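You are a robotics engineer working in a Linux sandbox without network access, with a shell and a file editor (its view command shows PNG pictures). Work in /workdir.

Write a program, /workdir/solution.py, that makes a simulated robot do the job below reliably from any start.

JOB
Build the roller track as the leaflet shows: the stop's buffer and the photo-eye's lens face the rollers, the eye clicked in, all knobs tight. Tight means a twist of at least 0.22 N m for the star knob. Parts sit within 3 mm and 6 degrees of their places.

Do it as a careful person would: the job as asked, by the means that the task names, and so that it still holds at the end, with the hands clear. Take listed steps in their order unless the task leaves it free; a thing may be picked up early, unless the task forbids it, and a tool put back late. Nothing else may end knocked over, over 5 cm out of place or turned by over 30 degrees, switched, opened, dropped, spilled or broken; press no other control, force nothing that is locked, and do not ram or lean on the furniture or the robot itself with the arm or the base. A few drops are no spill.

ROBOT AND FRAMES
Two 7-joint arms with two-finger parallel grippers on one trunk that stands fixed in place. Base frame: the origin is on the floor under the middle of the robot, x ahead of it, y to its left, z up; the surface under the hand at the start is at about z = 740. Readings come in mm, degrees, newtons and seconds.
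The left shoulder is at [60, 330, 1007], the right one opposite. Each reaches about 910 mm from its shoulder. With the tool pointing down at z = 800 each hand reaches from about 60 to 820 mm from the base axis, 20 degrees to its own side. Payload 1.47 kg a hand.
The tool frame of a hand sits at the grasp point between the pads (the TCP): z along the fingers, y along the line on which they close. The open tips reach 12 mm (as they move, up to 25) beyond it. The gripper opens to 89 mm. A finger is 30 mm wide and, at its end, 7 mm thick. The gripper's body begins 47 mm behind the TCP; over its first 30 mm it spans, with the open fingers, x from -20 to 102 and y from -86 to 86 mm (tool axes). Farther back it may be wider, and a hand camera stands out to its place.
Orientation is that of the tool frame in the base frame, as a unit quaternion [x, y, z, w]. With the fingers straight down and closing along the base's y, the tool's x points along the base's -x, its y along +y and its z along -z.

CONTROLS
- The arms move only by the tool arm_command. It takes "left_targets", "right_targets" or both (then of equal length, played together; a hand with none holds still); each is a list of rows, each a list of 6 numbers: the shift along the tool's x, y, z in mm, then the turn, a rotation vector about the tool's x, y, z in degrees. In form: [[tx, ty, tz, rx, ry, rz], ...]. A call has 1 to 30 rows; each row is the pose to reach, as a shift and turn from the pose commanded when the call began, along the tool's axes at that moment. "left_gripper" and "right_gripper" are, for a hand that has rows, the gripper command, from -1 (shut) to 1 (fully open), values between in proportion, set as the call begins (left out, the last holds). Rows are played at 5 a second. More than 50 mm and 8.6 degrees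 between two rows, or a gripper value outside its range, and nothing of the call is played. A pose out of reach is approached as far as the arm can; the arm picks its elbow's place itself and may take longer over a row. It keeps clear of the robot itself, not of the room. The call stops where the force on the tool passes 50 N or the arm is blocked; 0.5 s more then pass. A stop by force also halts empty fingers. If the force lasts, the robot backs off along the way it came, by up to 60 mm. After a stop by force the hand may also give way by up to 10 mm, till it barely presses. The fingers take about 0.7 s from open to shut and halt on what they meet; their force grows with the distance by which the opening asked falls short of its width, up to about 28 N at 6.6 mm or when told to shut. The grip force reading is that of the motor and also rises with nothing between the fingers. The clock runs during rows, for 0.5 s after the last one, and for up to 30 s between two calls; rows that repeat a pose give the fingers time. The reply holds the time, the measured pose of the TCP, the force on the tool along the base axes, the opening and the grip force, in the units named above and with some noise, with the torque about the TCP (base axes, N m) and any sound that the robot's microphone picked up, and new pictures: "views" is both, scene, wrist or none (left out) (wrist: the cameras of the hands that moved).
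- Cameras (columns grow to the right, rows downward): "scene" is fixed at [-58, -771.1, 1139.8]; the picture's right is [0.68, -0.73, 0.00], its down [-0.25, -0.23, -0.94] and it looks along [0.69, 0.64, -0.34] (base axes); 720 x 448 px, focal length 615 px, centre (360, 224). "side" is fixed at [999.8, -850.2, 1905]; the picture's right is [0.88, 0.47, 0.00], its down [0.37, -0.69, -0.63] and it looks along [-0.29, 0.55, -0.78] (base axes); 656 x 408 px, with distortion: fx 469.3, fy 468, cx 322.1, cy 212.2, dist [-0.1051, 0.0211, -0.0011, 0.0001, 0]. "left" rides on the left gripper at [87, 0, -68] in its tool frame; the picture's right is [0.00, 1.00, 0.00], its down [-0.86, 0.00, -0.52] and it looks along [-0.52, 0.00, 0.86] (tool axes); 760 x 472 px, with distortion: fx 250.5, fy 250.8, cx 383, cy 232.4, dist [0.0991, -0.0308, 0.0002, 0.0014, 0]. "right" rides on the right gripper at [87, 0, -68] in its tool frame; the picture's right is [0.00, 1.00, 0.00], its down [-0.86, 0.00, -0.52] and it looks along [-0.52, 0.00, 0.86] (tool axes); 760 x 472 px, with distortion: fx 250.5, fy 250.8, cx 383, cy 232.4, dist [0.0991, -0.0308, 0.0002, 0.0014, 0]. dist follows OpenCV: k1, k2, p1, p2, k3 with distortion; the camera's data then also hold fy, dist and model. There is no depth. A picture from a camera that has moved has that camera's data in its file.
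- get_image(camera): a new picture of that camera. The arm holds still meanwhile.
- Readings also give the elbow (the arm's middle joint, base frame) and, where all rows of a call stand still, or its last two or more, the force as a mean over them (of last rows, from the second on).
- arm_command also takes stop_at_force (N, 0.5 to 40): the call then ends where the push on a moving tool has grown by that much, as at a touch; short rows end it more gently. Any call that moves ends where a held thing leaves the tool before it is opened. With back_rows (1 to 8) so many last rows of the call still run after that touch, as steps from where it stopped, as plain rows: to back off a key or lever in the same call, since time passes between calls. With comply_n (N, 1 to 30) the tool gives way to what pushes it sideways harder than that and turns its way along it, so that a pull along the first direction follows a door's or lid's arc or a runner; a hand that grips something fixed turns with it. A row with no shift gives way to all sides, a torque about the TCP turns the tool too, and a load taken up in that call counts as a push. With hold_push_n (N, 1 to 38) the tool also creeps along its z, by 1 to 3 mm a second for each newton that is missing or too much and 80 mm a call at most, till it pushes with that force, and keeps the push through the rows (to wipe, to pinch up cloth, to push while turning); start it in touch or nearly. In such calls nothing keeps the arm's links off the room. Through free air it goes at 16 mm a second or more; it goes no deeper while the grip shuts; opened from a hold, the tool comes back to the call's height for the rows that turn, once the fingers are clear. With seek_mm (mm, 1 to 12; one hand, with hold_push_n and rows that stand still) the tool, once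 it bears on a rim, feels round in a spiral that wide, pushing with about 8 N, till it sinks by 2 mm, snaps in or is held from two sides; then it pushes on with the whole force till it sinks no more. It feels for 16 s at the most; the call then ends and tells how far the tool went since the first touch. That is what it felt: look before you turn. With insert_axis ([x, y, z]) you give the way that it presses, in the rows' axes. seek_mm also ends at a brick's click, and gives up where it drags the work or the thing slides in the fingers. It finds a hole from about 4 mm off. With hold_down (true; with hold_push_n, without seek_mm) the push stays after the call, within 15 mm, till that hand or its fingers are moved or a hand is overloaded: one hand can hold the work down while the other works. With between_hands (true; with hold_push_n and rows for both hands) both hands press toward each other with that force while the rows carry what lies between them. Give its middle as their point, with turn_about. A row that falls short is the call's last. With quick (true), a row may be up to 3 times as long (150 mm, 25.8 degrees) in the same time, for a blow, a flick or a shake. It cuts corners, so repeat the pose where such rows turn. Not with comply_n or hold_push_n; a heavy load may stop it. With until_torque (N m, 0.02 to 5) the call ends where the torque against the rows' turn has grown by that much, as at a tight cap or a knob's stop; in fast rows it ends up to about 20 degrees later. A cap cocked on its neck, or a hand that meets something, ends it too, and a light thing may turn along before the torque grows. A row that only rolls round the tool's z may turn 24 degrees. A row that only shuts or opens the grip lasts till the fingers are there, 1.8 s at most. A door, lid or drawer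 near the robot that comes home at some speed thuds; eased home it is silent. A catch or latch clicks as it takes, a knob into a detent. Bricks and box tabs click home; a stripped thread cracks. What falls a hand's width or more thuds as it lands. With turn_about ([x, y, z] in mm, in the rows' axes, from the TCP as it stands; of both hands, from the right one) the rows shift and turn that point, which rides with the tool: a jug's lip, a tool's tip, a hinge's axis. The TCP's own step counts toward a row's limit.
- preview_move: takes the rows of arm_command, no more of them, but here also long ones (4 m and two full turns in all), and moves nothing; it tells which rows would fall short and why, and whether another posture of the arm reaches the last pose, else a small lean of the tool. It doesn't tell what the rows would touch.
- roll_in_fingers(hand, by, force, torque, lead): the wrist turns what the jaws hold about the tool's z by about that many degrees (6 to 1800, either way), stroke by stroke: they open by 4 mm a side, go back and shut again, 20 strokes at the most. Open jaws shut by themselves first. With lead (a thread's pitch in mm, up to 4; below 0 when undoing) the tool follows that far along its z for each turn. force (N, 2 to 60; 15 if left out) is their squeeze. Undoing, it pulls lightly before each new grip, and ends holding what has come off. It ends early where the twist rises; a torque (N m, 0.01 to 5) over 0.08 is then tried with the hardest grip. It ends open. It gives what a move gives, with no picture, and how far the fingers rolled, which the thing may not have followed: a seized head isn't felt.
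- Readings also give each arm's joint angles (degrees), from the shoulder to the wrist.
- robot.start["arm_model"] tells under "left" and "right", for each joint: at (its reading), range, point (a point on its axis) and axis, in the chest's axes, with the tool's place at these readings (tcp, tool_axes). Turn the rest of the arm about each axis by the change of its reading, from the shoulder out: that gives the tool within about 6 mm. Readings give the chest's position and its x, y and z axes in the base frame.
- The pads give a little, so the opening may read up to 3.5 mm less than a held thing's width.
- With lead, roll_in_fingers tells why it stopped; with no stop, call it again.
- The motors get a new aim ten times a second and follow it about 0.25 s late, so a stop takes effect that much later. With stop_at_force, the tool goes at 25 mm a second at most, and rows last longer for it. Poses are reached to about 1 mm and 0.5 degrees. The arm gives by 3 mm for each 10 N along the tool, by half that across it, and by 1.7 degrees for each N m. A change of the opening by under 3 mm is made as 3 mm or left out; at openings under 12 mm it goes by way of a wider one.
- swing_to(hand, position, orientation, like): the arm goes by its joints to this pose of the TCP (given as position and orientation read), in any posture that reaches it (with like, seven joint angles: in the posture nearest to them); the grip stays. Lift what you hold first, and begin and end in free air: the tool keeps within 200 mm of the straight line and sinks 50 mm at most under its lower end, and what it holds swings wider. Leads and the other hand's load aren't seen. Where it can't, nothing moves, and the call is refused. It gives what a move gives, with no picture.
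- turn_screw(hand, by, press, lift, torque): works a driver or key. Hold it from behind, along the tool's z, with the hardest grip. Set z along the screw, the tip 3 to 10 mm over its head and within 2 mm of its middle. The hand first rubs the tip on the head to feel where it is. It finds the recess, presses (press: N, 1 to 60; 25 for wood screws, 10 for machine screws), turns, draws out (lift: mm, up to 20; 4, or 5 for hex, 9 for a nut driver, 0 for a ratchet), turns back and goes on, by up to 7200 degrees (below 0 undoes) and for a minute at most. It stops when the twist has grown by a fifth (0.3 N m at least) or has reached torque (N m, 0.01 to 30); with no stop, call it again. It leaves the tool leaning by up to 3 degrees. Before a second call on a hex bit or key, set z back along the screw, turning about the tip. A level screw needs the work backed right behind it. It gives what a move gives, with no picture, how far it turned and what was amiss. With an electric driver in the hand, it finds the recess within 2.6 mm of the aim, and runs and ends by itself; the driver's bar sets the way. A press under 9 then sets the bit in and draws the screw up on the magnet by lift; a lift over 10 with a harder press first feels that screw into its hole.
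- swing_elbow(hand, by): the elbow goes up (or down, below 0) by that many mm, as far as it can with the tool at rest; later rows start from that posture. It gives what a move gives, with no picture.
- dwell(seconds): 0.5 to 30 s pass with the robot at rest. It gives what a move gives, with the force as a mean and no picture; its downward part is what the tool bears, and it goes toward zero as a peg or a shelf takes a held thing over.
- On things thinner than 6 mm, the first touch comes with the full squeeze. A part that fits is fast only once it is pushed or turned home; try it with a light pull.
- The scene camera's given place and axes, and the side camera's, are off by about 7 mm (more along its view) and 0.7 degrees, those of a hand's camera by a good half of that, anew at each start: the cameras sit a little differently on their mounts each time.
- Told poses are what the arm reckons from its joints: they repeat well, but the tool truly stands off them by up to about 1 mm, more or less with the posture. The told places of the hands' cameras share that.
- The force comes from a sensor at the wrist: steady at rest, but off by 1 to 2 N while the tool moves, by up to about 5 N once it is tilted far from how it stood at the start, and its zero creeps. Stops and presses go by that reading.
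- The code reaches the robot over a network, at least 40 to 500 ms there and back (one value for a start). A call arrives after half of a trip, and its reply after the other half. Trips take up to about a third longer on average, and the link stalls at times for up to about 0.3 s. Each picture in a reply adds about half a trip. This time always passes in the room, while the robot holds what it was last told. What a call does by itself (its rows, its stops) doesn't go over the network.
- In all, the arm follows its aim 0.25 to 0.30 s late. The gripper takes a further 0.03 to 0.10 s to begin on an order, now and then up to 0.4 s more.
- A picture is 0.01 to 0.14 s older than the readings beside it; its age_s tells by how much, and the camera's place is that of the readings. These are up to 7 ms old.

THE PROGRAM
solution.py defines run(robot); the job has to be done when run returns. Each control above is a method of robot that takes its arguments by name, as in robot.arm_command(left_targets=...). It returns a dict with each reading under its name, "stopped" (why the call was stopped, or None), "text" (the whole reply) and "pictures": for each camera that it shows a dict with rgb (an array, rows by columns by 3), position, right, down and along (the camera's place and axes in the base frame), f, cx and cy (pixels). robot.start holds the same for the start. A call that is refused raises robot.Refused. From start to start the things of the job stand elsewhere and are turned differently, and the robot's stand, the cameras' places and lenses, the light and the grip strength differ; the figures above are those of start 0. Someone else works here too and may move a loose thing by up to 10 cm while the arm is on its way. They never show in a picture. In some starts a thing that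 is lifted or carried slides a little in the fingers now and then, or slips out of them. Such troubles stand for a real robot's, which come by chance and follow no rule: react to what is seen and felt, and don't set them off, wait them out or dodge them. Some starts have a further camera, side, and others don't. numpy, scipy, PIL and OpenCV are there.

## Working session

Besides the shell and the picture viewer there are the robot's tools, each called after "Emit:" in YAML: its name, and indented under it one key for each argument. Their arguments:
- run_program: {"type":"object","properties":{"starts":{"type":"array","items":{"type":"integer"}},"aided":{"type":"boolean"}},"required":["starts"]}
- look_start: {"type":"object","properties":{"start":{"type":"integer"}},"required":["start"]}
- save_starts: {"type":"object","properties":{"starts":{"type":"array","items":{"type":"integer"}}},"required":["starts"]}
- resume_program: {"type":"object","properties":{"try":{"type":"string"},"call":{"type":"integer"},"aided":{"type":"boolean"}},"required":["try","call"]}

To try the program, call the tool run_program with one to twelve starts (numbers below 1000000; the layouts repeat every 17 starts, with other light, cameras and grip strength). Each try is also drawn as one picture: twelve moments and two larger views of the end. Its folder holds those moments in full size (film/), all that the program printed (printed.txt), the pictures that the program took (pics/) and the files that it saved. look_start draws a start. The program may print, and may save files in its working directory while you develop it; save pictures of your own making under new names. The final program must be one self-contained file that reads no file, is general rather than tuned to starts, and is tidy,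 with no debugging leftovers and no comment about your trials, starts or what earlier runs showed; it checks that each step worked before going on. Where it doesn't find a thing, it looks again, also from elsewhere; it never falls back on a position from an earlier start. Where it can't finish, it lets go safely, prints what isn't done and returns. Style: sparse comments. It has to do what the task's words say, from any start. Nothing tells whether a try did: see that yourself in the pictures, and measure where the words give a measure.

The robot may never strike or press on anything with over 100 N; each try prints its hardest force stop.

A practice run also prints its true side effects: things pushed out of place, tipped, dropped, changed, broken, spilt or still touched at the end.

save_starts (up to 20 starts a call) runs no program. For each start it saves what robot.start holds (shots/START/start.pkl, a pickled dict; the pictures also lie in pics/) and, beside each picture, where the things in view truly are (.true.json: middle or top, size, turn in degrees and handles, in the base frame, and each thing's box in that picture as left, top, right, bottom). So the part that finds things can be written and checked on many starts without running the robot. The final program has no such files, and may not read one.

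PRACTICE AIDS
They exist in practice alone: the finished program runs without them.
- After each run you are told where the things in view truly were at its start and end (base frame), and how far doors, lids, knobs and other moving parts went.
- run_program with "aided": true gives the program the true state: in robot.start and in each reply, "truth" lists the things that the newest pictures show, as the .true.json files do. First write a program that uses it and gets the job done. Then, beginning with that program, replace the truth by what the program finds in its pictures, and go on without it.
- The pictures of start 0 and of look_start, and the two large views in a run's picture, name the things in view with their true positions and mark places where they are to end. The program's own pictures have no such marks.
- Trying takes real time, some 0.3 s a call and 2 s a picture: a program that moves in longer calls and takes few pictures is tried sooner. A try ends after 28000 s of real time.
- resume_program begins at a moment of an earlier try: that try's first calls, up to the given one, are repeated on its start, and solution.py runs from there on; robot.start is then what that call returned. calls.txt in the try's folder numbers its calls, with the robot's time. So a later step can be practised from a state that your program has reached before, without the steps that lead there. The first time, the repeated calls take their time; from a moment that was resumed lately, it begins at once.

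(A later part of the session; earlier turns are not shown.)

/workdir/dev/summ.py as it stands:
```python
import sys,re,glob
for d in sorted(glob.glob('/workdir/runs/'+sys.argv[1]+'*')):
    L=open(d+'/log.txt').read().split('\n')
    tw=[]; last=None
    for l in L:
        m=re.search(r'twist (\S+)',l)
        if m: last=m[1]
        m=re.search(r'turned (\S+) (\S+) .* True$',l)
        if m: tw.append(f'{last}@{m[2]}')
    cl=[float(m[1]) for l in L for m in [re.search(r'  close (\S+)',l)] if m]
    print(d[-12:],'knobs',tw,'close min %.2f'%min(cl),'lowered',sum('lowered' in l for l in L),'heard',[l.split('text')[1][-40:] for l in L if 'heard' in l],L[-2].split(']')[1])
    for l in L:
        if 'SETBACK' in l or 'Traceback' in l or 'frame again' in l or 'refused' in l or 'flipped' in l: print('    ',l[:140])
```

Emit:
run_program:
  starts: [2032,2033,2034,2035,2036,2037,2038,2039,2040,2041]

```text
start 2032: the program ran to its end; ended at 1056 s after 540 calls; force stops 0; side effects: none; picture: runs/029_start2032/film.png
truly, at the start (base frame, mm): track frame middle [524.0, 120.0, 802.0], turned -89.0 degrees; steel roller middle [471.0, 473.0, 770.0], turned 1.0 degrees; rubber roller middle [668.0, 516.0, 759.0], turned 160.0 degrees; steel roller middle [351.0, 472.0, 770.0], turned 1.0 degrees; steel roller middle [531.0, 474.0, 770.0], turned 1.0 degrees; steel roller middle [411.0, 473.0, 770.0], turned 1.0 degrees; end stop middle [330.0, 198.0, 773.0], turned 15.0 degrees; guide rail middle [453.0, -127.0, 749.0], turned 8.0 degrees; spacer middle [383.0, -271.0, 756.0], turned -165.0 degrees; spacer middle [547.0, -403.0, 756.0], turned -113.0 degrees; guide rail middle [462.0, -210.0, 749.0], turned -9.0 degrees; spacer middle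 [732.0, -406.0, 756.0], turned -148.0 degrees; spacer middle [327.0, -322.0, 756.0], turned 19.0 degrees; photo-eye middle [576.0, -285.0, 750.0], turned -8.0 degrees; star knob middle [404.0, -332.0, 755.0], turned -158.0 degrees; star knob middle [472.0, -316.0, 755.0], turned 101.0 degrees
truly, at the end (base frame, mm): track frame middle [523.0, 120.0, 802.0], turned -89.0 degrees; steel roller middle [498.0, 259.0, 793.0], turned -89.0 degrees; rubber roller middle [498.0, 199.0, 793.0], turned 91.0 degrees; steel roller middle [502.0, 20.0, 793.0], turned -89.0 degrees; steel roller middle [500.0, 140.0, 793.0], turned -89.0 degrees; steel roller middle [500.0, 80.0, 793.0], turned -89.0 degrees; end stop middle [502.0, -29.0, 799.0], turned -89.0 degrees; guide rail middle [410.0, 137.0, 843.0], turned 91.0 degrees; spacer middle [592.0, 51.0, 818.0], turned 151.0 degrees; spacer middle [409.0, 228.0, 818.0], turned -98.0 degrees; guide rail middle [590.0, 141.0, 843.0], turned -89.0 degrees; spacer middle [588.0, 232.0, 818.0], turned -120.0 degrees; spacer middle [412.0, 48.0, 818.0], turned 154.0 degrees; photo-eye middle [630.0, 4.0, 813.0], turned -89.0 degrees; star knob middle [411.0, 48.0, 867.0], turned -152.0 degrees; star knob middle [408.0, 228.0, 867.0], turned 140.0 degrees
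Step 8 of 17: the spacer was not where it had been.

start 2033: the program ran to its end; ended at 1433 s after 703 calls; force stops 0; side effects: none; picture: runs/029_start2033/film.png
truly, at the start (base frame, mm): track frame middle [546.0, -73.0, 802.0], turned -95.0 degrees; steel roller middle [417.0, 227.0, 759.0], turned -3.0 degrees; rubber roller middle [727.0, 280.0, 770.0], turned -8.0 degrees; steel roller middle [489.0, 314.0, 770.0], turned -8.0 degrees; steel roller middle [667.0, 288.0, 770.0], turned -8.0 degrees; steel roller middle [549.0, 306.0, 770.0], turned -8.0 degrees; end stop middle [379.0, -50.0, 773.0], turned 0.0 degrees; guide rail middle [499.0, -284.0, 749.0], turned 1.0 degrees; spacer middle [339.0, -129.0, 756.0], turned 111.0 degrees; spacer middle [471.0, -571.0, 756.0], turned 128.0 degrees; guide rail middle [513.0, -347.0, 749.0], turned 3.0 degrees; spacer middle [774.0, -388.0, 756.0], turned 91.0 degrees; spacer middle [401.0, -590.0, 756.0], turned -135.0 degrees; photo-eye middle [492.0, -465.0, 750.0], turned -66.0 degrees; star knob middle [627.0, -560.0, 755.0], turned -110.0 degrees; star knob middle [605.0, -450.0, 755.0], turned 108.0 degrees
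truly, at the end (base frame, mm): track frame middle [547.0, -73.0, 802.0], turned -95.0 degrees; steel roller middle [520.0, -111.0, 793.0], turned -95.0 degrees; rubber roller middle [530.0, 8.0, 793.0], turned -95.0 degrees; steel roller middle [537.0, 68.0, 793.0], turned -95.0 degrees; steel roller middle [514.0, -170.0, 793.0], turned -95.0 degrees; steel roller middle [525.0, -52.0, 793.0], turned -95.0 degrees; end stop middle [509.0, -219.0, 799.0], turned -95.0 degrees; guide rail middle [436.0, -42.0, 843.0], turned 85.0 degrees; spacer middle [606.0, -150.0, 818.0], turned 120.0 degrees; spacer middle [444.0, 47.0, 818.0], turned -154.0 degrees; guide rail middle [615.0, -59.0, 843.0], turned 84.0 degrees; spacer middle [624.0, 31.0, 818.0], turned 131.0 degrees; spacer middle [427.0, -133.0, 818.0], turned -145.0 degrees; photo-eye middle [640.0, -200.0, 813.0], turned -95.0 degrees; star knob middle [444.0, 47.0, 867.0], turned -83.0 degrees; star knob middle [623.0, 30.0, 867.0], turned 139.0 degrees
Step 2 of 17: the steel roller slipped out.
Step 3 of 17: the steel roller slipped out.
Step 17 of 17: the star knob slipped out.

start 2034: the program ran to its end; ended at 1174 s after 565 calls; force stops 0; side effects: none; picture: runs/029_start2034/film.png
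truly, at the start (base frame, mm): track frame middle [609.0, 79.0, 802.0], turned -91.0 degrees; steel roller middle [555.0, 385.0, 770.0], turned 4.0 degrees; rubber roller middle [806.0, 440.0, 759.0], turned 165.0 degrees; steel roller middle [436.0, 377.0, 770.0], turned 4.0 degrees; steel roller middle [615.0, 389.0, 770.0], turned 4.0 degrees; steel roller middle [496.0, 381.0, 770.0], turned 4.0 degrees; end stop middle [453.0, 120.0, 773.0], turned 179.0 degrees; guide rail middle [534.0, -166.0, 749.0], turned 176.0 degrees; spacer middle [634.0, -412.0, 756.0], turned -161.0 degrees; spacer middle [456.0, -371.0, 756.0], turned -98.0 degrees; guide rail middle [570.0, -249.0, 749.0], turned 0.0 degrees; spacer middle [843.0, -233.0, 756.0], turned 141.0 degrees; spacer middle [411.0, -300.0, 756.0], turned -102.0 degrees; photo-eye middle [720.0, -145.0, 750.0], turned 86.0 degrees; star knob middle [731.0, -427.0, 755.0], turned -1.0 degrees; star knob middle [572.0, -325.0, 755.0], turned 80.0 degrees
truly, at the end (base frame, mm): track frame middle [609.0, 79.0, 802.0], turned -91.0 degrees; steel roller middle [586.0, 99.0, 793.0], turned -91.0 degrees; rubber roller middle [587.0, 159.0, 793.0], turned -91.0 degrees; steel roller middle [586.0, 40.0, 793.0], turned -91.0 degrees; steel roller middle [584.0, -21.0, 793.0], turned -91.0 degrees; steel roller middle [589.0, 219.0, 793.0], turned -91.0 degrees; end stop middle [583.0, -70.0, 799.0], turned -91.0 degrees; guide rail middle [676.0, 96.0, 843.0], turned 89.0 degrees; spacer middle [674.0, 6.0, 818.0], turned -159.0 degrees; spacer middle [494.0, 11.0, 818.0], turned -25.0 degrees; guide rail middle [497.0, 102.0, 843.0], turned 89.0 degrees; spacer middle [678.0, 188.0, 818.0], turned 170.0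 degrees; spacer middle [498.0, 191.0, 818.0], turned -149.0 degrees; photo-eye middle [711.0, -41.0, 813.0], turned -91.0 degrees; star knob middle [678.0, 187.0, 867.0], turned 33.0 degrees; star knob middle [498.0, 191.0, 867.0], turned 102.0 degrees

start 2035: the program ran to its end; ended at 1280 s after 575 calls; force stops 0; side effects: none; picture: runs/029_start2035/film.png
truly, at the start (base frame, mm): track frame middle [538.0, 120.0, 802.0], turned -85.0 degrees; steel roller middle [599.0, 437.0, 770.0], turned 5.0 degrees; rubber roller middle [795.0, 512.0, 759.0], turned 173.0 degrees; steel roller middle [479.0, 425.0, 770.0], turned 5.0 degrees; steel roller middle [658.0, 442.0, 770.0], turned 5.0 degrees; steel roller middle [539.0, 431.0, 770.0], turned 5.0 degrees; end stop middle [350.0, 83.0, 773.0], turned 5.0 degrees; guide rail middle [466.0, -109.0, 749.0], turned 5.0 degrees; spacer middle [352.0, -49.0, 756.0], turned 113.0 degrees; spacer middle [300.0, -184.0, 756.0], turned -37.0 degrees; guide rail middle [474.0, -187.0, 749.0], turned -3.0 degrees; spacer middle [298.0, -21.0, 756.0], turned -133.0 degrees; spacer middle [655.0, -110.0, 756.0], turned -123.0 degrees; photo-eye middle [555.0, -429.0, 750.0], turned -12.0 degrees; star knob middle [368.0, -406.0, 755.0], turned 73.0 degrees; star knob middle [444.0, -342.0, 755.0], turned 46.0 degrees
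truly, at the end (base frame, mm): track frame middle [538.0, 120.0, 802.0], turned -85.0 degrees; steel roller middle [514.0, 138.0, 793.0], turned -85.0 degrees; rubber roller middle [508.0, 198.0, 793.0], turned 95.0 degrees; steel roller middle [523.0, 19.0, 793.0], turned -85.0 degrees; steel roller middle [519.0, 79.0, 793.0], turned 95.0 degrees; steel roller middle [504.0, 257.0, 793.0], turned -85.0 degrees; end stop middle [527.0, -30.0, 799.0], turned -85.0 degrees; guide rail middle [424.0, 132.0, 843.0], turned 95.0 degrees; spacer middle [610.0, 56.0, 818.0], turned 88.0 degrees; spacer middle [431.0, 41.0, 818.0], turned -56.0 degrees; guide rail middle [603.0, 144.0, 843.0], turned -86.0 degrees; spacer middle [417.0, 221.0, 818.0], turned -143.0 degrees; spacer middle [596.0, 236.0, 818.0], turned -73.0 degrees; photo-eye middle [652.0, 11.0, 813.0], turned -85.0 degrees; star knob middle [431.0, 41.0, 867.0], turned 115.0 degrees; star knob middle [610.0, 56.0, 867.0], turned 54.0 degrees
Step 10 of 17: the fingers missed the spacer.

start 2036: the program ran to its end; ended at 1348 s after 612 calls; force stops 0; side effects: none; picture: runs/029_start2036/film.png
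truly, at the start (base frame, mm): track frame middle [640.0, 131.0, 802.0], turned -91.0 degrees; steel roller middle [561.0, 455.0, 770.0], turned -4.0 degrees; rubber roller middle [761.0, 381.0, 762.0], turned 76.0 degrees; steel roller middle [441.0, 463.0, 770.0], turned -4.0 degrees; steel roller middle [621.0, 451.0, 770.0], turned -4.0 degrees; steel roller middle [809.0, 488.0, 759.0], turned 150.0 degrees; end stop middle [427.0, 142.0, 773.0], turned 3.0 degrees; guide rail middle [631.0, -86.0, 749.0], turned 3.0 degrees; spacer middle [678.0, -249.0, 756.0], turned -76.0 degrees; spacer middle [608.0, -385.0, 756.0], turned -96.0 degrees; guide rail middle [570.0, -174.0, 749.0], turned -15.0 degrees; spacer middle [405.0, -228.0, 756.0], turned 124.0 degrees; spacer middle [780.0, -190.0, 756.0], turned -61.0 degrees; photo-eye middle [686.0, -440.0, 750.0], turned 46.0 degrees; star knob middle [430.0, -49.0, 755.0], turned 74.0 degrees; star knob middle [735.0, -261.0, 755.0], turned 166.0 degrees
truly, at the end (base frame, mm): track frame middle [640.0, 132.0, 802.0], turned -91.0 degrees; steel roller middle [617.0, 152.0, 793.0], turned -91.0 degrees; rubber roller middle [618.0, 211.0, 793.0], turned 89.0 degrees; steel roller middle [615.0, 32.0, 793.0], turned -91.0 degrees; steel roller middle [620.0, 272.0, 793.0], turned -91.0 degrees; steel roller middle [616.0, 92.0, 793.0], turned 89.0 degrees; end stop middle [614.0, -17.0, 799.0], turned -91.0 degrees; guide rail middle [527.0, 153.0, 843.0], turned 89.0 degrees; spacer middle [705.0, 61.0, 818.0], turned -47.0 degrees; spacer middle [529.0, 244.0, 818.0], turned 9.0 degrees; guide rail middle [707.0, 150.0, 843.0], turned -92.0 degrees; spacer middle [709.0, 241.0, 818.0], turned -177.0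 degrees; spacer middle [525.0, 64.0, 818.0], turned -17.0 degrees; photo-eye middle [742.0, 12.0, 813.0], turned -91.0 degrees; star knob middle [709.0, 240.0, 867.0], turned 97.0 degrees; star knob middle [705.0, 60.0, 867.0], turned 172.0 degrees
Step 9 of 17: the spacer slipped out.

start 2037: the program ran to its end; ended at 1624 s after 669 calls; force stops 0; side effects: none; picture: runs/029_start2037/film.png
truly, at the start (base frame, mm): track frame middle [664.0, 112.0, 802.0], turned -85.0 degrees; steel roller middle [650.0, 471.0, 770.0], turned 22.0 degrees; rubber roller middle [761.0, 516.0, 770.0], turned 22.0 degrees; steel roller middle [538.0, 425.0, 770.0], turned 22.0 degrees; steel roller middle [705.0, 493.0, 770.0], turned 22.0 degrees; steel roller middle [594.0, 448.0, 770.0], turned 22.0 degrees; end stop middle [469.0, 96.0, 773.0], turned 2.0 degrees; guide rail middle [689.0, -123.0, 749.0], turned 5.0 degrees; spacer middle [473.0, -77.0, 756.0], turned 69.0 degrees; spacer middle [469.0, -380.0, 756.0], turned -30.0 degrees; guide rail middle [660.0, -198.0, 749.0], turned -2.0 degrees; spacer middle [607.0, -245.0, 756.0], turned -174.0 degrees; spacer middle [899.0, -346.0, 756.0], turned 18.0 degrees; photo-eye middle [905.0, -188.0, 750.0], turned 147.0 degrees; star knob middle [457.0, -239.0, 755.0], turned -172.0 degrees; star knob middle [602.0, -378.0, 755.0], turned -15.0 degrees
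truly, at the end (base frame, mm): track frame middle [664.0, 112.0, 802.0], turned -85.0 degrees; steel roller middle [639.0, 129.0, 793.0], turned 95.0 degrees; rubber roller middle [633.0, 189.0, 793.0], turned 95.0 degrees; steel roller middle [650.0, 9.0, 793.0], turned 95.0 degrees; steel roller middle [628.0, 248.0, 793.0], turned 95.0 degrees; steel roller middle [645.0, 70.0, 793.0], turned 95.0 degrees; end stop middle [655.0, -39.0, 799.0], turned -85.0 degrees; guide rail middle [550.0, 120.0, 843.0], turned 95.0 degrees; spacer middle [720.0, 228.0, 818.0], turned 89.0 degrees; spacer middle [558.0, 31.0, 818.0], turned 5.0 degrees; guide rail middle [729.0, 137.0, 843.0], turned -85.0 degrees; spacer middle [542.0, 211.0, 818.0], turned 175.0 degrees; spacer middle [737.0, 48.0, 818.0], turned 23.0 degrees; photo-eye middle [779.0, 4.0, 813.0], turned -85.0 degrees; star knob middle [720.0, 227.0, 867.0], turned -130.0 degrees; star knob middle [541.0, 211.0, 867.0], turned 14.0 degrees
Step 7 of 17: the photo-eye slipped out.

start 2038: the program ran to its end; ended at 1275 s after 579 calls; force stops 0; side effects: none; picture: runs/029_start2038/film.png
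truly, at the start (base frame, mm): track frame middle [615.0, 119.0, 802.0], turned -82.0 degrees; steel roller middle [651.0, 435.0, 770.0], turned 0.0 degrees; rubber roller middle [860.0, 419.0, 762.0], turned -74.0 degrees; steel roller middle [531.0, 435.0, 770.0], turned 0.0 degrees; steel roller middle [711.0, 436.0, 770.0], turned 0.0 degrees; steel roller middle [591.0, 435.0, 770.0], turned 0.0 degrees; end stop middle [412.0, 150.0, 773.0], turned 6.0 degrees; guide rail middle [592.0, -150.0, 749.0], turned -1.0 degrees; spacer middle [772.0, -173.0, 756.0], turned 170.0 degrees; spacer middle [594.0, -93.0, 756.0], turned -97.0 degrees; guide rail middle [564.0, -196.0, 749.0], turned 1.0 degrees; spacer middle [769.0, -281.0, 756.0], turned 115.0 degrees; spacer middle [514.0, -309.0, 756.0], turned 168.0 degrees; photo-eye middle [738.0, -335.0, 750.0], turned -102.0 degrees; star knob middle [638.0, -413.0, 755.0], turned -116.0 degrees; star knob middle [598.0, -288.0, 755.0], turned 52.0 degrees
truly, at the end (base frame, mm): track frame middle [615.0, 119.0, 802.0], turned -82.0 degrees; steel roller middle [589.0, 136.0, 793.0], turned -82.0 degrees; rubber roller middle [581.0, 195.0, 793.0], turned -82.0 degrees; steel roller middle [606.0, 17.0, 793.0], turned -82.0 degrees; steel roller middle [573.0, 254.0, 793.0], turned -82.0 degrees; steel roller middle [598.0, 76.0, 793.0], turned -82.0 degrees; end stop middle [613.0, -32.0, 799.0], turned -82.0 degrees; guide rail middle [501.0, 124.0, 843.0], turned 98.0 degrees; spacer middle [691.0, 59.0, 818.0], turned 177.0 degrees; spacer middle [666.0, 237.0, 818.0], turned -13.0 degrees; guide rail middle [679.0, 148.0, 843.0], turned -82.0 degrees; spacer middle [488.0, 212.0, 818.0], turned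 167.0 degrees; spacer middle [513.0, 34.0, 818.0], turned -170.0 degrees; photo-eye middle [735.0, 17.0, 813.0], turned -82.0 degrees; star knob middle [665.0, 237.0, 867.0], turned -40.0 degrees; star knob middle [691.0, 59.0, 867.0], turned 65.0 degrees
Step 13 of 17: the guide rail slipped out.
Step 13 of 17: the guide rail cannot be gripped.

start 2039: the program ran to its end; ended at 1171 s after 582 calls; force stops 0; side effects: none; picture: runs/029_start2039/film.png
truly, at the start (base frame, mm): track frame middle [517.0, 21.0, 802.0], turned -92.0 degrees; steel roller middle [667.0, 369.0, 759.0], turned 8.0 degrees; rubber roller middle [570.0, 350.0, 770.0], turned -6.0 degrees; steel roller middle [285.0, 433.0, 759.0], turned -4.0 degrees; steel roller middle [510.0, 355.0, 770.0], turned -6.0 degrees; steel roller middle [390.0, 367.0, 770.0], turned -6.0 degrees; end stop middle [327.0, 81.0, 773.0], turned -170.0 degrees; guide rail middle [470.0, -227.0, 749.0], turned 10.0 degrees; spacer middle [342.0, -94.0, 756.0], turned 59.0 degrees; spacer middle [395.0, -355.0, 756.0], turned -169.0 degrees; guide rail middle [719.0, -345.0, 749.0], turned 177.0 degrees; spacer middle [333.0, -335.0, 756.0], turned -65.0 degrees; spacer middle [354.0, -453.0, 756.0], turned 72.0 degrees; photo-eye middle [689.0, -470.0, 750.0], turned 143.0 degrees; star knob middle [573.0, -551.0, 755.0], turned 73.0 degrees; star knob middle [431.0, -467.0, 755.0], turned 32.0 degrees
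truly, at the end (base frame, mm): track frame middle [517.0, 21.0, 802.0], turned -92.0 degrees; steel roller middle [492.0, -18.0, 793.0], turned 88.0 degrees; rubber roller middle [496.0, 102.0, 793.0], turned -92.0 degrees; steel roller middle [494.0, 42.0, 793.0], turned -92.0 degrees; steel roller middle [499.0, 161.0, 793.0], turned -92.0 degrees; steel roller middle [489.0, -78.0, 793.0], turned -92.0 degrees; end stop middle [487.0, -127.0, 799.0], turned -92.0 degrees; guide rail middle [405.0, 45.0, 843.0], turned 88.0 degrees; spacer middle [588.0, 129.0, 818.0], turned 103.0 degrees; spacer middle [408.0, 136.0, 818.0], turned -144.0 degrees; guide rail middle [583.0, 39.0, 843.0], turned -92.0 degrees; spacer middle [401.0, -44.0, 818.0], turned -22.0 degrees; spacer middle [581.0, -52.0, 818.0], turned 160.0 degrees; photo-eye middle [616.0, -101.0, 813.0], turned -92.0 degrees; star knob middle [408.0, 135.0, 867.0], turned 139.0 degrees; star knob middle [580.0, -52.0, 867.0], turned 51.0 degrees
Step 2 of 17: the steel roller slipped out.
Step 9 of 17: the spacer was not where it had been.

start 2040: the program ran to its end; ended at 1084 s after 574 calls; force stops 0; side effects: none; picture: runs/029_start2040/film.png
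truly, at the start (base frame, mm): track frame middle [562.0, 77.0, 802.0], turned -91.0 degrees; steel roller middle [599.0, 388.0, 770.0], turned 8.0 degrees; rubber roller middle [799.0, 453.0, 759.0], turned -150.0 degrees; steel roller middle [480.0, 372.0, 770.0], turned 8.0 degrees; steel roller middle [658.0, 396.0, 770.0], turned 8.0 degrees; steel roller middle [539.0, 380.0, 770.0], turned 8.0 degrees; end stop middle [340.0, -146.0, 773.0], turned 178.0 degrees; guide rail middle [570.0, -495.0, 749.0], turned -3.0 degrees; spacer middle [508.0, -150.0, 756.0], turned -97.0 degrees; spacer middle [396.0, -112.0, 756.0], turned -71.0 degrees; guide rail middle [617.0, -232.0, 749.0], turned 180.0 degrees; spacer middle [589.0, -436.0, 756.0], turned 98.0 degrees; spacer middle [655.0, -326.0, 756.0], turned 77.0 degrees; photo-eye middle [689.0, -164.0, 750.0], turned -47.0 degrees; star knob middle [561.0, -134.0, 755.0], turned 72.0 degrees; star knob middle [597.0, -304.0, 755.0], turned 97.0 degrees
truly, at the end (base frame, mm): track frame middle [562.0, 77.0, 802.0], turned -91.0 degrees; steel roller middle [539.0, 37.0, 793.0], turned 90.0 degrees; rubber roller middle [539.0, 158.0, 793.0], turned -90.0 degrees; steel roller middle [541.0, 217.0, 793.0], turned 89.0 degrees; steel roller middle [538.0, -22.0, 793.0], turned 89.0 degrees; steel roller middle [539.0, 97.0, 793.0], turned -91.0 degrees; end stop middle [537.0, -72.0, 799.0], turned -91.0 degrees; guide rail middle [450.0, 98.0, 843.0], turned 90.0 degrees; spacer middle [448.0, 8.0, 818.0], turned -54.0 degrees; spacer middle [631.0, 187.0, 818.0], turned -42.0 degrees; guide rail middle [629.0, 97.0, 843.0], turned -90.0 degrees; spacer middle [451.0, 189.0, 818.0], turned 112.0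 degrees; spacer middle [628.0, 6.0, 818.0], turned 76.0 degrees; photo-eye middle [666.0, -42.0, 813.0], turned -91.0 degrees; star knob middle [630.0, 186.0, 867.0], turned 110.0 degrees; star knob middle [628.0, 6.0, 867.0], turned 103.0 degrees

start 2041: the program ran to its end; ended at 1084 s after 558 calls; force stops 0; side effects: none; picture: runs/029_start2041/film.png
truly, at the start (base frame, mm): track frame middle [564.0, 64.0, 802.0], turned -87.0 degrees; steel roller middle [550.0, 411.0, 770.0], turned -11.0 degrees; rubber roller middle [748.0, 419.0, 762.0], turned -68.0 degrees; steel roller middle [432.0, 434.0, 770.0], turned -11.0 degrees; steel roller middle [609.0, 400.0, 770.0], turned -11.0 degrees; steel roller middle [491.0, 423.0, 770.0], turned -11.0 degrees; end stop middle [385.0, 101.0, 773.0], turned 9.0 degrees; guide rail middle [500.0, -164.0, 749.0], turned 3.0 degrees; spacer middle [685.0, -315.0, 756.0], turned 62.0 degrees; spacer middle [696.0, -200.0, 756.0], turned -4.0 degrees; guide rail middle [519.0, -251.0, 749.0], turned 13.0 degrees; spacer middle [343.0, -243.0, 756.0], turned 59.0 degrees; spacer middle [428.0, -408.0, 756.0], turned 118.0 degrees; photo-eye middle [422.0, -336.0, 750.0], turned 7.0 degrees; star knob middle [426.0, -468.0, 755.0], turned 91.0 degrees; star knob middle [624.0, -359.0, 755.0], turned 81.0 degrees
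truly, at the end (base frame, mm): track frame middle [564.0, 64.0, 802.0], turned -87.0 degrees; steel roller middle [540.0, 82.0, 793.0], turned -87.0 degrees; rubber roller middle [537.0, 142.0, 793.0], turned -87.0 degrees; steel roller middle [546.0, -37.0, 793.0], turned -87.0 degrees; steel roller middle [535.0, 202.0, 793.0], turned -87.0 degrees; steel roller middle [543.0, 22.0, 793.0], turned -88.0 degrees; end stop middle [548.0, -87.0, 799.0], turned -87.0 degrees; guide rail middle [450.0, 78.0, 843.0], turned 93.0 degrees; spacer middle [445.0, 169.0, 818.0], turned 65.0 degrees; spacer middle [626.0, 177.0, 818.0], turned 29.0 degrees; guide rail middle [629.0, 86.0, 843.0], turned 93.0 degrees; spacer middle [634.0, -3.0, 818.0], turned 46.0 degrees; spacer middle [454.0, -12.0, 818.0], turned 167.0 degrees; photo-eye middle [674.0, -49.0, 813.0], turned -87.0 degrees; star knob middle [454.0, -12.0, 867.0], turned 116.0 degrees; star knob middle [445.0, 168.0, 867.0], turned 107.0 degrees
Step 6 of 17: the guide rail was not where it had been.
```

View /workdir/runs/029_start2038/film.png

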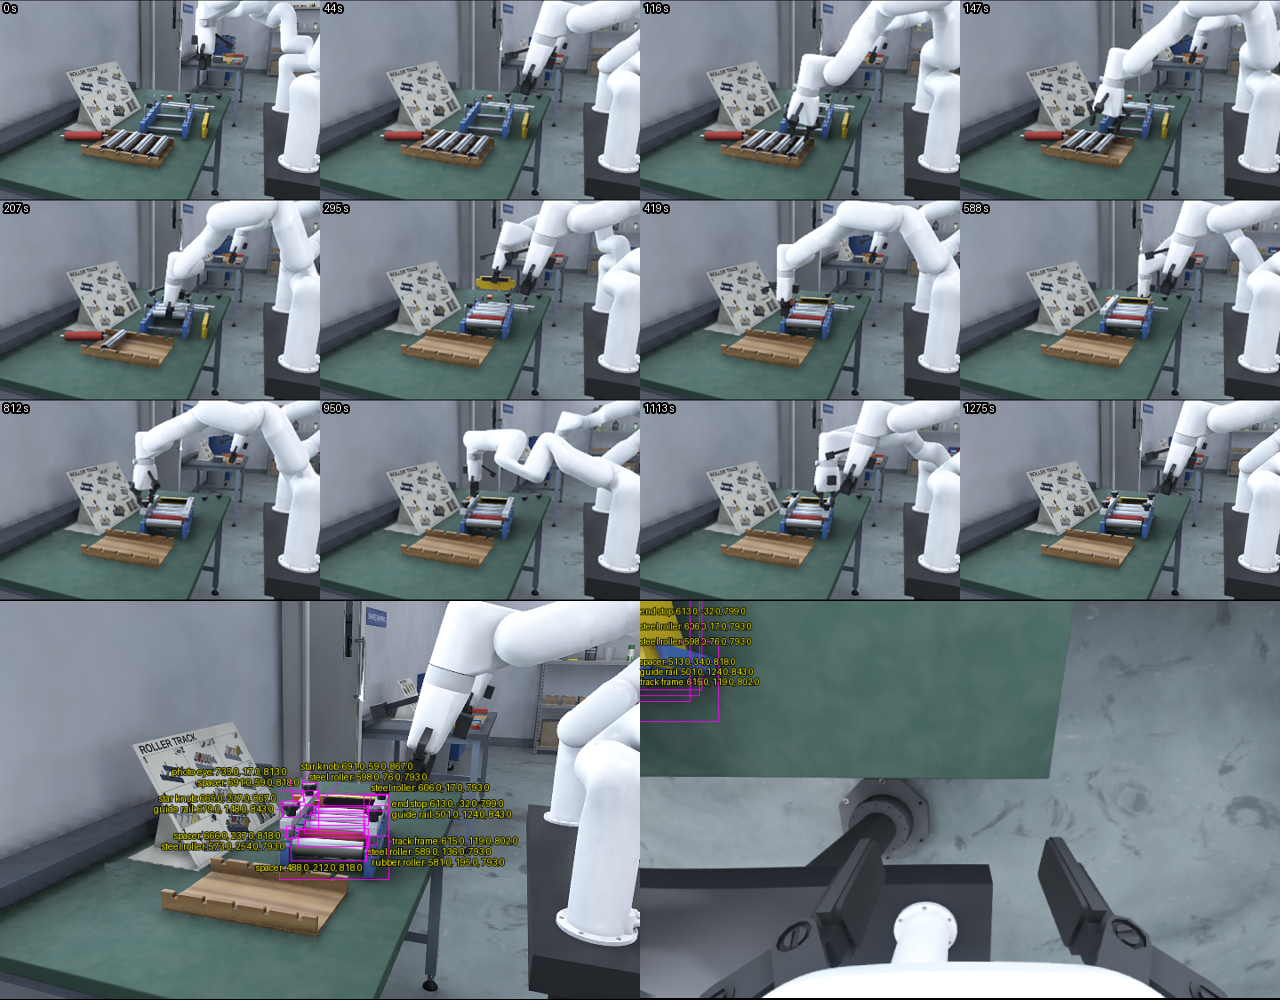

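```bash
cd /workdir; cp -r src src_029; cd dev; python3 summ.py 029 2>&1 | cut -c1-200 | tail -70; cd ..; grep -n "SETBACK" runs/029_*/log.txt | cut -c1-120
```

```text
29_start2032 knobs ['0.41@111.61', '0.47@111.62', '0.45@111.62', '0.49@111.61'] close min 0.59 lowered 20 heard [' heard: snap']  end cpu 73.14 rss 279
     [154 326] SETBACK the spacer was not where it had been
29_start2033 knobs ['0.46@111.61', '0.48@111.61', '0.46@111.60', '0.57@111.60'] close min 0.47 lowered 29 heard [' heard: snap', ' heard: thud']  end cpu 180.08 rss 281
     [59 151] SETBACK the steel roller slipped out
     [97 245] SETBACK the steel roller slipped out
     [570 1146] SETBACK the star knob slipped out
29_start2034 knobs ['0.48@111.61', '0.42@111.54', '0.33@111.61', '0.36@111.61'] close min 0.47 lowered 21 heard [' heard: snap']  end cpu 80.09 rss 281
29_start2035 knobs ['0.39@111.61', '0.49@111.60', '0.43@111.62', '0.37@111.62'] close min 0.04 lowered 18 heard [' heard: snap']  end cpu 78.64 rss 280
     [224 518] SETBACK the fingers missed the spacer
29_start2036 knobs ['0.34@111.61', '0.40@111.62', '0.51@111.59', '0.37@111.63'] close min 0.56 lowered 19 heard [' heard: snap', ' heard: thud']  end cpu 88.93 rss 279
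     [212 491] SETBACK the spacer slipped out
     [543 1202]   elbow flipped left [ 57.  10. -70. 119.  11.  58.  -6.]
29_start2037 knobs ['0.44@111.62', '0.68@111.73', '0.36@111.61', '0.51@111.60'] close min 0.50 lowered 27 heard [' heard: snap']  end cpu 93.74 rss 280
     [153 394] SETBACK the photo-eye slipped out
29_start2038 knobs ['0.41@111.63', '0.36@111.61', '0.36@111.63', '0.32@111.63'] close min 0.64 lowered 20 heard [' heard: snap']  end cpu 97.18 rss 284
     [265 591] SETBACK the guide rail slipped out
     [285 645] SETBACK the guide rail cannot be gripped
29_start2039 knobs ['0.46@111.61', '0.54@111.60', '0.47@111.63', '0.32@111.62'] close min 0.63 lowered 20 heard [' heard: thud', ' heard: snap']  end cpu 98.07 rss 310
     [67 176] SETBACK the steel roller slipped out
     [221 487] SETBACK the spacer was not where it had been
29_start2040 knobs ['0.44@111.63', '0.48@111.62', '0.34@111.62', '0.47@111.60'] close min 0.64 lowered 26 heard [' heard: snap']  end cpu 76.77 rss 280
29_start2041 knobs ['0.38@111.59', '0.46@111.62', '0.38@111.63', '0.39@111.62'] close min 0.54 lowered 19 heard [' heard: snap']  end cpu 81.18 rss 280
     [118 257] SETBACK the guide rail was not where it had been
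runs/029_start2032/log.txt:445:[154 326] SETBACK the spacer was not where it had been
runs/029_start2033/log.txt:173:[59 151] SETBACK the steel roller slipped out
runs/029_start2033/log.txt:355:[97 245] SETBACK the steel roller slipped out
runs/029_start2033/log.txt:1233:[570 1146] SETBACK the star knob slipped out
runs/029_start2035/log.txt:439:[224 518] SETBACK the fingers missed the spacer
runs/029_start2036/log.txt:551:[212 491] SETBACK the spacer slipped out
runs/029_start2037/log.txt:808:[153 394] SETBACK the photo-eye slipped out
runs/029_start2038/log.txt:673:[265 591] SETBACK the guide rail slipped out
runs/029_start2038/log.txt:821:[285 645] SETBACK the guide rail cannot be gripped
runs/029_start2039/log.txt:259:[67 176] SETBACK the steel roller slipped out
runs/029_start2039/log.txt:837:[221 487] SETBACK the spacer was not where it had been
runs/029_start2041/log.txt:726:[118 257] SETBACK the guide rail was not where it had been
```

```bash
cd /workdir; dev/lv 029_start2035 216 240; echo; dev/lv 029_start2038 258 312; echo; for r in 2033 2037 2040; do echo $r; grep -E "lowered \(" runs/029_start$r/log.txt | grep -v "(0, 0, 0) left -\?[01]\." | cut -c1-150; done
```

```text
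217 verify spacer 0.83 [0.68 0.37 0.14] [-0.54 -0.13 -0. ]
217 move spacer [-110. -90. 78.] left cost 11.35 from [ 299.55 -183.74 756. ] to [415.83 220.84 818. ] lean 15.00
220 seen spacer 0.81 [-0.14 0.04 -0. ] [ 0. -0. -0.]
223 close 0.04 [0. 0. 0.] [ 0. 0. -0.]
224 gripped 0.00 [-1.15 0.41 0.45] [-0.24 0.22 0.11]
224 SETBACK the fingers missed the spacer
235 inspected guide rail [ 474.6 -187.13 749.25] [0.19 0.35 0.03]
235 inspected spacer [ 317.22 -126.61 756. ] [17.81 57.08 0. ]
235 move spacer [-110. -90. 78.] right cost 11.52 from [297.61 -21.3 756. ] to [415.83 220.84 818. ] lean 8.00
238 seen spacer 0.72 [0.47 0.13 0. ] [-0. 0. 0.]

259 seen guide rail 0.93 [-0.1 0.48 0.03] [ 0. 0.01 -0.02]
262 close 0.85 [ 0.57 -0.09 0.05] [0. 0. 0.01]
263 gripped 26.00 [ 0.17 -0.08 0.61] [-0.03 0.09 0.55]
265 stop right stopped in row 4 (right hand): the held thing left the tool; the commanded pose is now the measured one [ 591.6 -150.5 882.2] [ 0.1 -0.
265 SETBACK the guide rail slipped out
274 inspected star knob [ 598.69 -288.61 754.96] [0.08 0.12 0. ]
274 on top guide rail [ 592.35 -110.49 749.62] [-0. -0.02 1. ] 1.39 0.94
274 search guide rail [ 592.48 -110.45 749.05] [0. 0. 1.] 1.36
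274 move guide rail [-20. -90. 103.] left cost inf from [ 592.48 -110.45 749.05] to [499.4 122.71 843. ] lean 15.00
274 rake guide rail [ 592.48 -110.45 749.05] right 34 [ 594.36 -129.36 785.46] (array([ 0., -0., 0.]), np.float64(-174.31493550669668)) [ 1.98 -19.9 0
276 touched [ 0.04 0.16 -2.96] [-0.3 -0.4 1.3]
277 pressed [ 0.34 0.36 -3.06] [-1.5 -0.9 3.9]
278 raked [ 2.64 -18.24 -3.16] [-0.5 1. 3.3]
285 on top guide rail [ 595.24 -128.3 749.76] [-0. -0.05 1. ] 1.42 0.96
285 search guide rail [ 595.18 -128.11 749.04] [ 0. -0. 1.] 1.40
285 SETBACK the guide rail cannot be gripped
287 move guide rail [-20. -90. 103.] right cost 8.11 from [ 595.18 -128.11 749.04] to [499.4 122.71 843. ] lean 0.00
289 seen guide rail 0.92 [0.23 0.02 0.05] [-0. 0.02 -0.03]
292 close 0.80 [-0.61 0.17 0.05] [ 0. -0.01 -0.02]
293 gripped 26.00 [-0.01 0.38 0.17] [-0.07 -0.27 0.59]
296 load 0.77 [0.14 0.39 0.13] [0.01 0.04 0.1 ]
298 load 0.87 [ 0.2 -0.9 0.05] [0.01 0.2 0. ]
300 lowered (0, 0, 0) left 31.24 of 31 [-0.49 0.94 31.24] [-0.1 -0.1 0.6] [ 0.22 0.02 -0.02]
303 load 0.85 [ 0.11 -0.03 0.05] [ 0. -0.15 -0.04]
305 lowered (0, 0, 0) left 0.59 of 31 [-0.19 -0.32 0.59] [-0.5 -0.1 0.1] [0.09 0.02 0.03]
308 verify guide rail 0.95 [-0.82 1.14 1.22] [ 0.02 -0.05 -0.14]
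308 move star knob [-110. 90. 119.2] right cost 11.50 from [ 638.95 -413.24 754.94] to [667.02 237.82 859.2 ] lean 37.00
310 seen star knob 0.83 [-0.44 0.25 0. ] [-0. -0. 0.]

2033
[279 608]   lowered (0, 0, 0) left 62.87 of 63 [-0.52  0.98 62.87] [ 0.2 -0.1  0.4] [0.02 0.03 0.  ]
[334 707]   lowered (0, 0, 0) left 31.85 of 31 [-0.54  1.16 31.85] [ 0.3 -0.7  0.9] [0.17 0.08 0.01]
[339 714]   lowered (0, 0, 0) left 31.64 of 31 [-0.21  0.32 31.64] [ 0.2 -0.6  0.9] [0.16 0.07 0.  ]
[344 720]   lowered (0.9, 0, 0) left 30.43 of 31 [-0.32 -0.66 30.43] [-0.4 -0.3 -0.7] [ 0.01  0.11 -0.01]
[349 725]   lowered (-0.9, 0, 0) left 31.77 of 31 [-0.84  0.96 31.77] [ 0.  -0.2  2.1] [ 0.    0.12 -0.04]
[354 731]   lowered (0, 0.9, 0) left 31.92 of 31 [-0.25  0.59 31.92] [ 0.3 -0.1  1.1] [0.02 0.11 0.  ]
[359 739]   lowered (0, -0.9, 0) left 0.55 of 31 [-0.21  0.41  0.55] [ 0.6 -0.2  0.8] [0.04 0.09 0.  ]
[613 1279]   lowered (0, 0, 0) left 7.40 of 5.80 [-3.17  1.01  7.4 ] [1.  0.1 0.6] [-0.01  0.22 -0.02]
[618 1285]   lowered (0, 0, 0) left 6.70 of 5.80 [-3.79  0.34  6.7 ] [ 1.2 -0.2  0.6] [0.02 0.23 0.01]
[623 1290]   lowered (0.9, 0, 0) left 10.98 of 5.80 [-0.21  0.26 10.98] [1.1 0.  0.6] [0.   0.24 0.  ]
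[629 1299]   lowered (-0.9, 0, 0) left 5.28 of 5.80 [-5.18  0.32  5.28] [1.1 0.1 0.8] [ 0.    0.25 -0.01]
[634 1305]   lowered (0, 0.9, 0) left 4.35 of 5.80 [-0.33  0.64  4.35] [ 0.5 -0.4  1.2] [-0.01  0.25 -0.02]
[639 1310]   lowered (0, -0.9, 0) left 12.30 of 5.80 [ 0.23 -0.53 12.3 ] [1.2 0.4 0.7] [-0.03  0.25 -0.05]
[645 1318]   lowered (0, 0, 0.5) left -1.23 of 5.80 [ 1.54 -0.03 -1.23] [ 1.1 -2.4  1.8] [ 0.11  0.25 -0.05]
2037
[309 773]   lowered (0, 0, 0) left 32.21 of 31 [-0.14  0.54 32.21] [ 0.5  0.4 -1. ] [-0.07  0.06 -0.01]
[314 781]   lowered (0, 0, 0) left 31.99 of 31 [-0.2  -0.55 31.99] [ 0.   0.2 -0.4] [-0.13  0.1   0.1 ]
[319 789]   lowered (0.9, 0, 0) left 30.26 of 31 [-0.58 -0.38 30.26] [ 0.4  0.7 -1.2] [-0.07  0.07  0.  ]
[324 797]   lowered (-0.9, 0, 0) left 31.31 of 31 [-0.    0.41 31.31] [-0.1 -0.2 -0.1] [-0.06  0.1   0.07]
[329 806]   lowered (0, 0.9, 0) left 31.84 of 31 [-0.97  0.72 31.84] [ 0.4  1.1 -0.4] [-0.15  0.04  0.  ]
[334 814]   lowered (0, -0.9, 0) left 30.96 of 31 [ 0.45 -0.16 30.96] [-0.3  0.   0. ] [-0.17  0.06  0.07]
[339 822]   lowered (0, 0, 0.5) left 31.74 of 31 [-0.27  0.6  31.74] [0.  0.2 0. ] [-0.09  0.05 -0.01]
[344 830]   lowered (0, 0, -0.5) left 31.92 of 31 [-0.5   0.13 31.92] [0.5 0.8 0. ] [-0.01  0.05 -0.01]
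[349 838]   lowered (1.3, 1.3, 0) left 31.83 of 31 [-0.52  0.05 31.83] [0.4 0.6 0.4] [-0.09  0.07 -0.03]
[354 847]   lowered (-1.3, -1.3, 0) left 32.27 of 31 [-0.6   0.43 32.27] [ 0.3  0.6 -0.8] [-0.08  0.06  0.  ]
[359 857]   lowered (1.3, -1.3, 0) left 1.28 of 31 [ 0.2  -0.31  1.28] [-0.5  0.   0.2] [0.01 0.06 0.  ]
2040
[474 926]   lowered (0, 0, 0) left 5.05 of 5.80 [0.28 0.43 5.05] [-0.7  0.   0.7] [ 0.05 -0.08  0.  ]
[479 932]   lowered (0, 0, 0) left 5.11 of 5.80 [0.24 0.67 5.11] [-0.6  0.2  0.3] [ 0.   -0.08  0.  ]
[484 938]   lowered (0.9, 0, 0) left 5.01 of 5.80 [-0.11  0.07  5.01] [-0.5 -0.2  0.7] [ 0.07 -0.05  0.  ]
[489 944]   lowered (-0.9, 0, 0) left 5.36 of 5.80 [0.24 0.43 5.36] [-0.4  0.1  0.7] [ 0.03 -0.02  0.  ]
[494 950]   lowered (0, 0.9, 0) left 5.16 of 5.80 [-0.03  0.65  5.16] [-0.4 -0.4  0.4] [ 0.07 -0.07  0.01]
[499 956]   lowered (0, -0.9, 0) left 4.59 of 5.80 [-0.18  0.37  4.59] [-0.9  0.3  0.4] [ 0.06 -0.05  0.  ]
[504 962]   lowered (0, 0, 0.5) left 4.93 of 5.80 [0.5  0.22 4.93] [-0.6 -0.3  0.3] [ 0.06 -0.09  0.01]
[509 968]   lowered (0, 0, -0.5) left 5.04 of 5.80 [0.08 0.28 5.04] [-0.8 -0.1  0.6] [ 0.04 -0.11  0.01]
[514 974]   lowered (1.3, 1.3, 0) left 4.97 of 5.80 [-0.15  0.48  4.97] [-0.6 -0.3  0.6] [ 0.04 -0.06  0.  ]
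[519 980]   lowered (-1.3, -1.3, 0) left -0.27 of 5.80 [ 0.45 -0.33 -0.27] [-0.5 -0.7  0.7] [ 0.11 -0.03 -0.02]
```

```bash
cd /workdir; grep -E '^\[(5[6-9][0-9]|6[0-5][0-9]) ' runs/029_start2033/log.txt | grep -vE ' \? |support' | sed -E 's/ +/ /g' | cut -c1-165
```

```text
[560 1127] twist 0.46 [ 0.9 -0.27 0.32] [-0.21 -0.16 0.44]
[560 1127] turned 144.59 111.60 36.90 [ 0.9 -0.27 0.32] [-0.21 -0.16 0.44] True
[562 1130] move star knob [ 70. -90. 119.2] right cost 7.36 from [ 396.55 -473.08 754.8 ] to [ 428.42 -132.42 859.2 ] lean 8.00
[562 1130] route right [ 394.54 -472.37 832.03] inward 0 height 875 gap 6.00 17
[564 1135] seen star knob 0.68 [ 0.3 0.15 -0. ] [ 0. 0. -0.]
[567 1140] rival star knob 0.61 0.61 [ 0.09 -0.69 -0. ]
[567 1140] close 0.61 [-0.11 -0.11 -0. ] [ 0. -0. 0.]
[568 1142] gripped 37.50 [ 0.46 0.32 -0.03] [ 0.74 -0.04 0.58]
[569 1144] route right [ 427.14 -133.01 929.03] inward 0 height 825 gap 0.16 13
[570 1146] text heard: thud
[570 1146] stop right stopped in row 11 (right hand): the held thing left the tool; the commanded pose is now the measured one [ 417.8 -224.4 901.7] [ 0.5 -0.1 0.1]
[570 1146] SETBACK the star knob slipped out
[573 1150] route right [ 335.9 -180.82 915.43] inward 0 height 800 gap 36.27 8
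[575 1154] route right [ 370.3 -238.43 915.43] inward 0 height 800 gap 104.91 9
[577 1157] route right [ 372.72 -305.49 915.43] inward 0 height 800 gap 105.06 9
[579 1161] on top star knob [ 355.64 -332.51 758.74] [-0.07 -1. 0. ] 1.02 0.76
[579 1161] search star knob [ 356.65 -332.76 758.74] [-1. 0. 0.] 1.01
[579 1161] move star knob [ 70. -90. 119.2] right cost 30.64 from [ 356.65 -332.76 758.74] to [ 374.53 -364.53 759.5 ] lean 33.23
[579 1161] elbow right [ 39. -47. -48. 159. -17. 49. -56.]
[580 1192] route right [ 358.11 -338.06 838.56] inward 0 height 800 gap 20.30 10
[582 1196] seen star knob 0.67 [ 0.64 -0.5 0.03] [ 0. -0. 1.41]
[585 1201] close 0.61 [0.7 0.38 0.04] [ 0. -0. -2.78]
[586 1203] gripped 37.50 [0.06 0.66 0.12] [0.86 0.28 0.24]
[587 1204] route right [ 390.06 -372.85 838.53] inward 0 height 850 gap 4.20 24
[589 1211] load 0.75 [0.13 0.81 0.02] [0.2 0.19 0.35]
[591 1216] stop right stopped in row 14 (right hand): the force on the tool changed by as much as was asked; the commanded pose now [ 390. -373.9 778.8] [1. 0. 1.1]
[591 1216] put down [ 0.09 -0.29 0.28] [1. 0. 1.1]
[593 1219] route right [ 327.89 -301.81 895. ] inward 0 height 800 gap 1.38 27
[595 1226] route right [ 335.43 -368.49 895. ] inward 0 height 800 gap 91.35 9
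[597 1229] route right [ 309.95 -430.57 895. ] inward 0 height 800 gap 91.62 9
[599 1233] rival star knob 0.59 0.59 [-0.04 -0.04 0.02]
[599 1233] inspected star knob [ 385.78 -375.87 758.75] [ 0.83 -0.49 0.01]
[599 1233] move star knob [ 70. -90. 119.2] right cost 13.38 from [ 385.78 -375.87 758.75] to [ 428.42 -132.42 859.2 ] lean 52.00
[599 1233] elbow right [ 8. -59. -51. 167. -27. 53. -54.]
[600 1253] route right [ 397.6 -387.41 831.43] inward 0 height 800 gap 23.34 17
[602 1258] rival star knob 0.54 0.59 [-0.08 0.04 0.02]
[602 1258] seen star knob 0.54 [-1.09 -1.66 0.01] [ 0. -0. -4.71]
[605 1264] close 0.47 [ 2.63 -1.41 0.03] [-0. -0. -0.49]
[606 1267] gripped 38.80 [0.09 0.36 0.15] [0.35 0.52 0.25]
[607 1268] route right [ 416.55 -131.3 928.31] inward 0 height 875 gap 1.45 20
[609 1274] load 0.80 [ 0.63 -0.12 -0.15] [-0.06 -0.1 -0.07]
[609 1274] frame 0.82 [-0.38 -0.44 -0. ] [-0. 0. -0.05]
[611 1276] load 0.82 [ 0.17 -0.07 -0.12] [-0.05 0.15 -0.06]
[611 1276] frame 0.82 [-0.11 0.02 0.01] [-0. 0. -0.04]
[612 1278] above [ 0.46 -0.25 12.3 ] [-0.09 -0.19 0.02]
[613 1279] stop right stopped in row 5 (right hand): the arm was blocked (arm near the robot's body); the commanded pose is now the [ 416.6 -127.4 898.2] [1. 0.1 0.6
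[613 1279] lowered (0, 0, 0) left 7.40 of 5.80 [-3.17 1.01 7.4 ] [1. 0.1 0.6] [-0.01 0.22 -0.02]
[616 1282] load 0.80 [-0.03 -0.03 -0.04] [-0.06 0.26 -0.08]
[616 1282] frame 0.83 [ 0.45 -0.07 0.01] [-0. 0. 0.02]
[617 1284] above [ 0.17 -0.08 12. ] [-0.15 -0.29 0.16]
[618 1285] stop right stopped in row 5 (right hand): the arm was blocked (arm near the robot's body); the commanded pose is now the [ 416. -127.2 897.6] [ 1.2 -0.2 0
[618 1285] lowered (0, 0, 0) left 6.70 of 5.80 [-3.79 0.34 6.7 ] [ 1.2 -0.2 0.6] [0.02 0.23 0.01]
[621 1288] load 0.81 [-0.09 -0.02 -0.04] [-0.07 0.08 -0.08]
[621 1288] frame 0.83 [-0.17 -0.19 -0.02] [-0. 0. -0.04]
[622 1290] above [-0.12 0.37 11.48] [-0.05 -0.01 -0.22]
[623 1290] stop right stopped in row 2 (right hand): the arm was blocked (arm near the robot's body); the commanded pose is now the [ 415.4 -131.4 901.9] [1.1 0. 0.6
[623 1290] lowered (0.9, 0, 0) left 10.98 of 5.80 [-0.21 0.26 10.98] [1.1 0. 0.6] [0. 0.24 0. ]
[624 1291] load 0.81 [ 0.02 -0.02 -0.04] [-0.06 0.02 -0.07]
[627 1294] load 0.82 [-0.01 -0.01 0. ] [-0.05 0.08 -0.07]
[627 1294] frame 0.82 [-0.03 0.23 0.02] [-0. 0. 0.06]
[628 1296] above [ 0.06 -0.89 11.68] [0.28 0.03 0.23]
[629 1299] stop right stopped in row 10 (right hand): the force on the tool changed by as much as was asked; the commanded pose now [ 416.4 -124.8 896.3] [1.1 0.1 0.
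[629 1299] lowered (-0.9, 0, 0) left 5.28 of 5.80 [-5.18 0.32 5.28] [1.1 0.1 0.8] [ 0. 0.25 -0.01]
[632 1302] load 0.83 [ 0.07 0. -0.09] [-0.07 -0.01 -0.08]
[632 1302] frame 0.82 [-0.21 -0.35 -0.04] [-0. 0. -0.07]
[633 1303] above [-0.5 0.32 11.95] [ 0.02 0.01 -0.17]
[634 1305] stop right stopped in row 7 (right hand): the force on the tool changed by as much as was asked; the commanded pose now l [ 416.6 -130.3 895.4] [ 0.5 -0.4
[634 1305] lowered (0, 0.9, 0) left 4.35 of 5.80 [-0.33 0.64 4.35] [ 0.5 -0.4 1.2] [-0.01 0.25 -0.02]
[637 1308] load 0.84 [ 0.13 -0.04 -0.09] [-0.07 0.02 -0.08]
[637 1308] frame 0.83 [0.2 0.52 0.01] [-0. 0. 0.04]
[638 1309] above [ 0.33 -0.52 12.2 ] [-0.08 0.05 0.31]
[639 1310] stop right stopped in row 1 (right hand): the arm was blocked (arm near the robot's body); the commanded pose is now the [ 414. -130.9 903.5] [1.2 0.4 0.7
[639 1310] lowered (0, -0.9, 0) left 12.30 of 5.80 [ 0.23 -0.53 12.3 ] [1.2 0.4 0.7] [-0.03 0.25 -0.05]
[640 1311] load 0.83 [ 0.02 -0.08 -0.01] [-0.05 0.09 -0.07]
[643 1314] load 0.84 [ 0.01 -0.03 -0.02] [-0.06 0.02 -0.07]
[643 1314] frame 0.83 [-0.11 -0.14 -0.02] [-0. 0. -0.03]
[644 1315] above [ 0.01 0.23 11.87] [ 0.1 -0.07 0.14]
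[645 1318] stop right stopped in row 8 (right hand): the force on the tool changed by as much as was asked; the commanded pose now l [ 415.1 -132.2 890. ] [ 1.1 -2.4
[645 1318] lowered (0, 0, 0.5) left -1.23 of 5.80 [ 1.54 -0.03 -1.23] [ 1.1 -2.4 1.8] [ 0.11 0.25 -0.05]
[648 1322] frame 0.83 [-0.14 -0.24 0.05] [ 0. 0. -0.]
[648 1322] verify star knob 0.77 [-0.65 -0.85 -0.36] [-0.03 -0.01 0. ]
[648 1322] strokes right [ 0. -0. 0.] -6 292
[648 1322] elbow right [-18. -46. 65. 167. 2. 1. 55.]
[649 1324] route right [ 427.69 -131.66 931.33] inward 0 height 950 gap 10.04 33
[652 1333] frame 0.80 [ 0.09 -0.04 0.05] [-0.01 0. 0.07]
[657 1342] turned 292.16 118.19 38.10 [-2.3 -3.3 4.2] [-0.05 0.12 0.02] False
```

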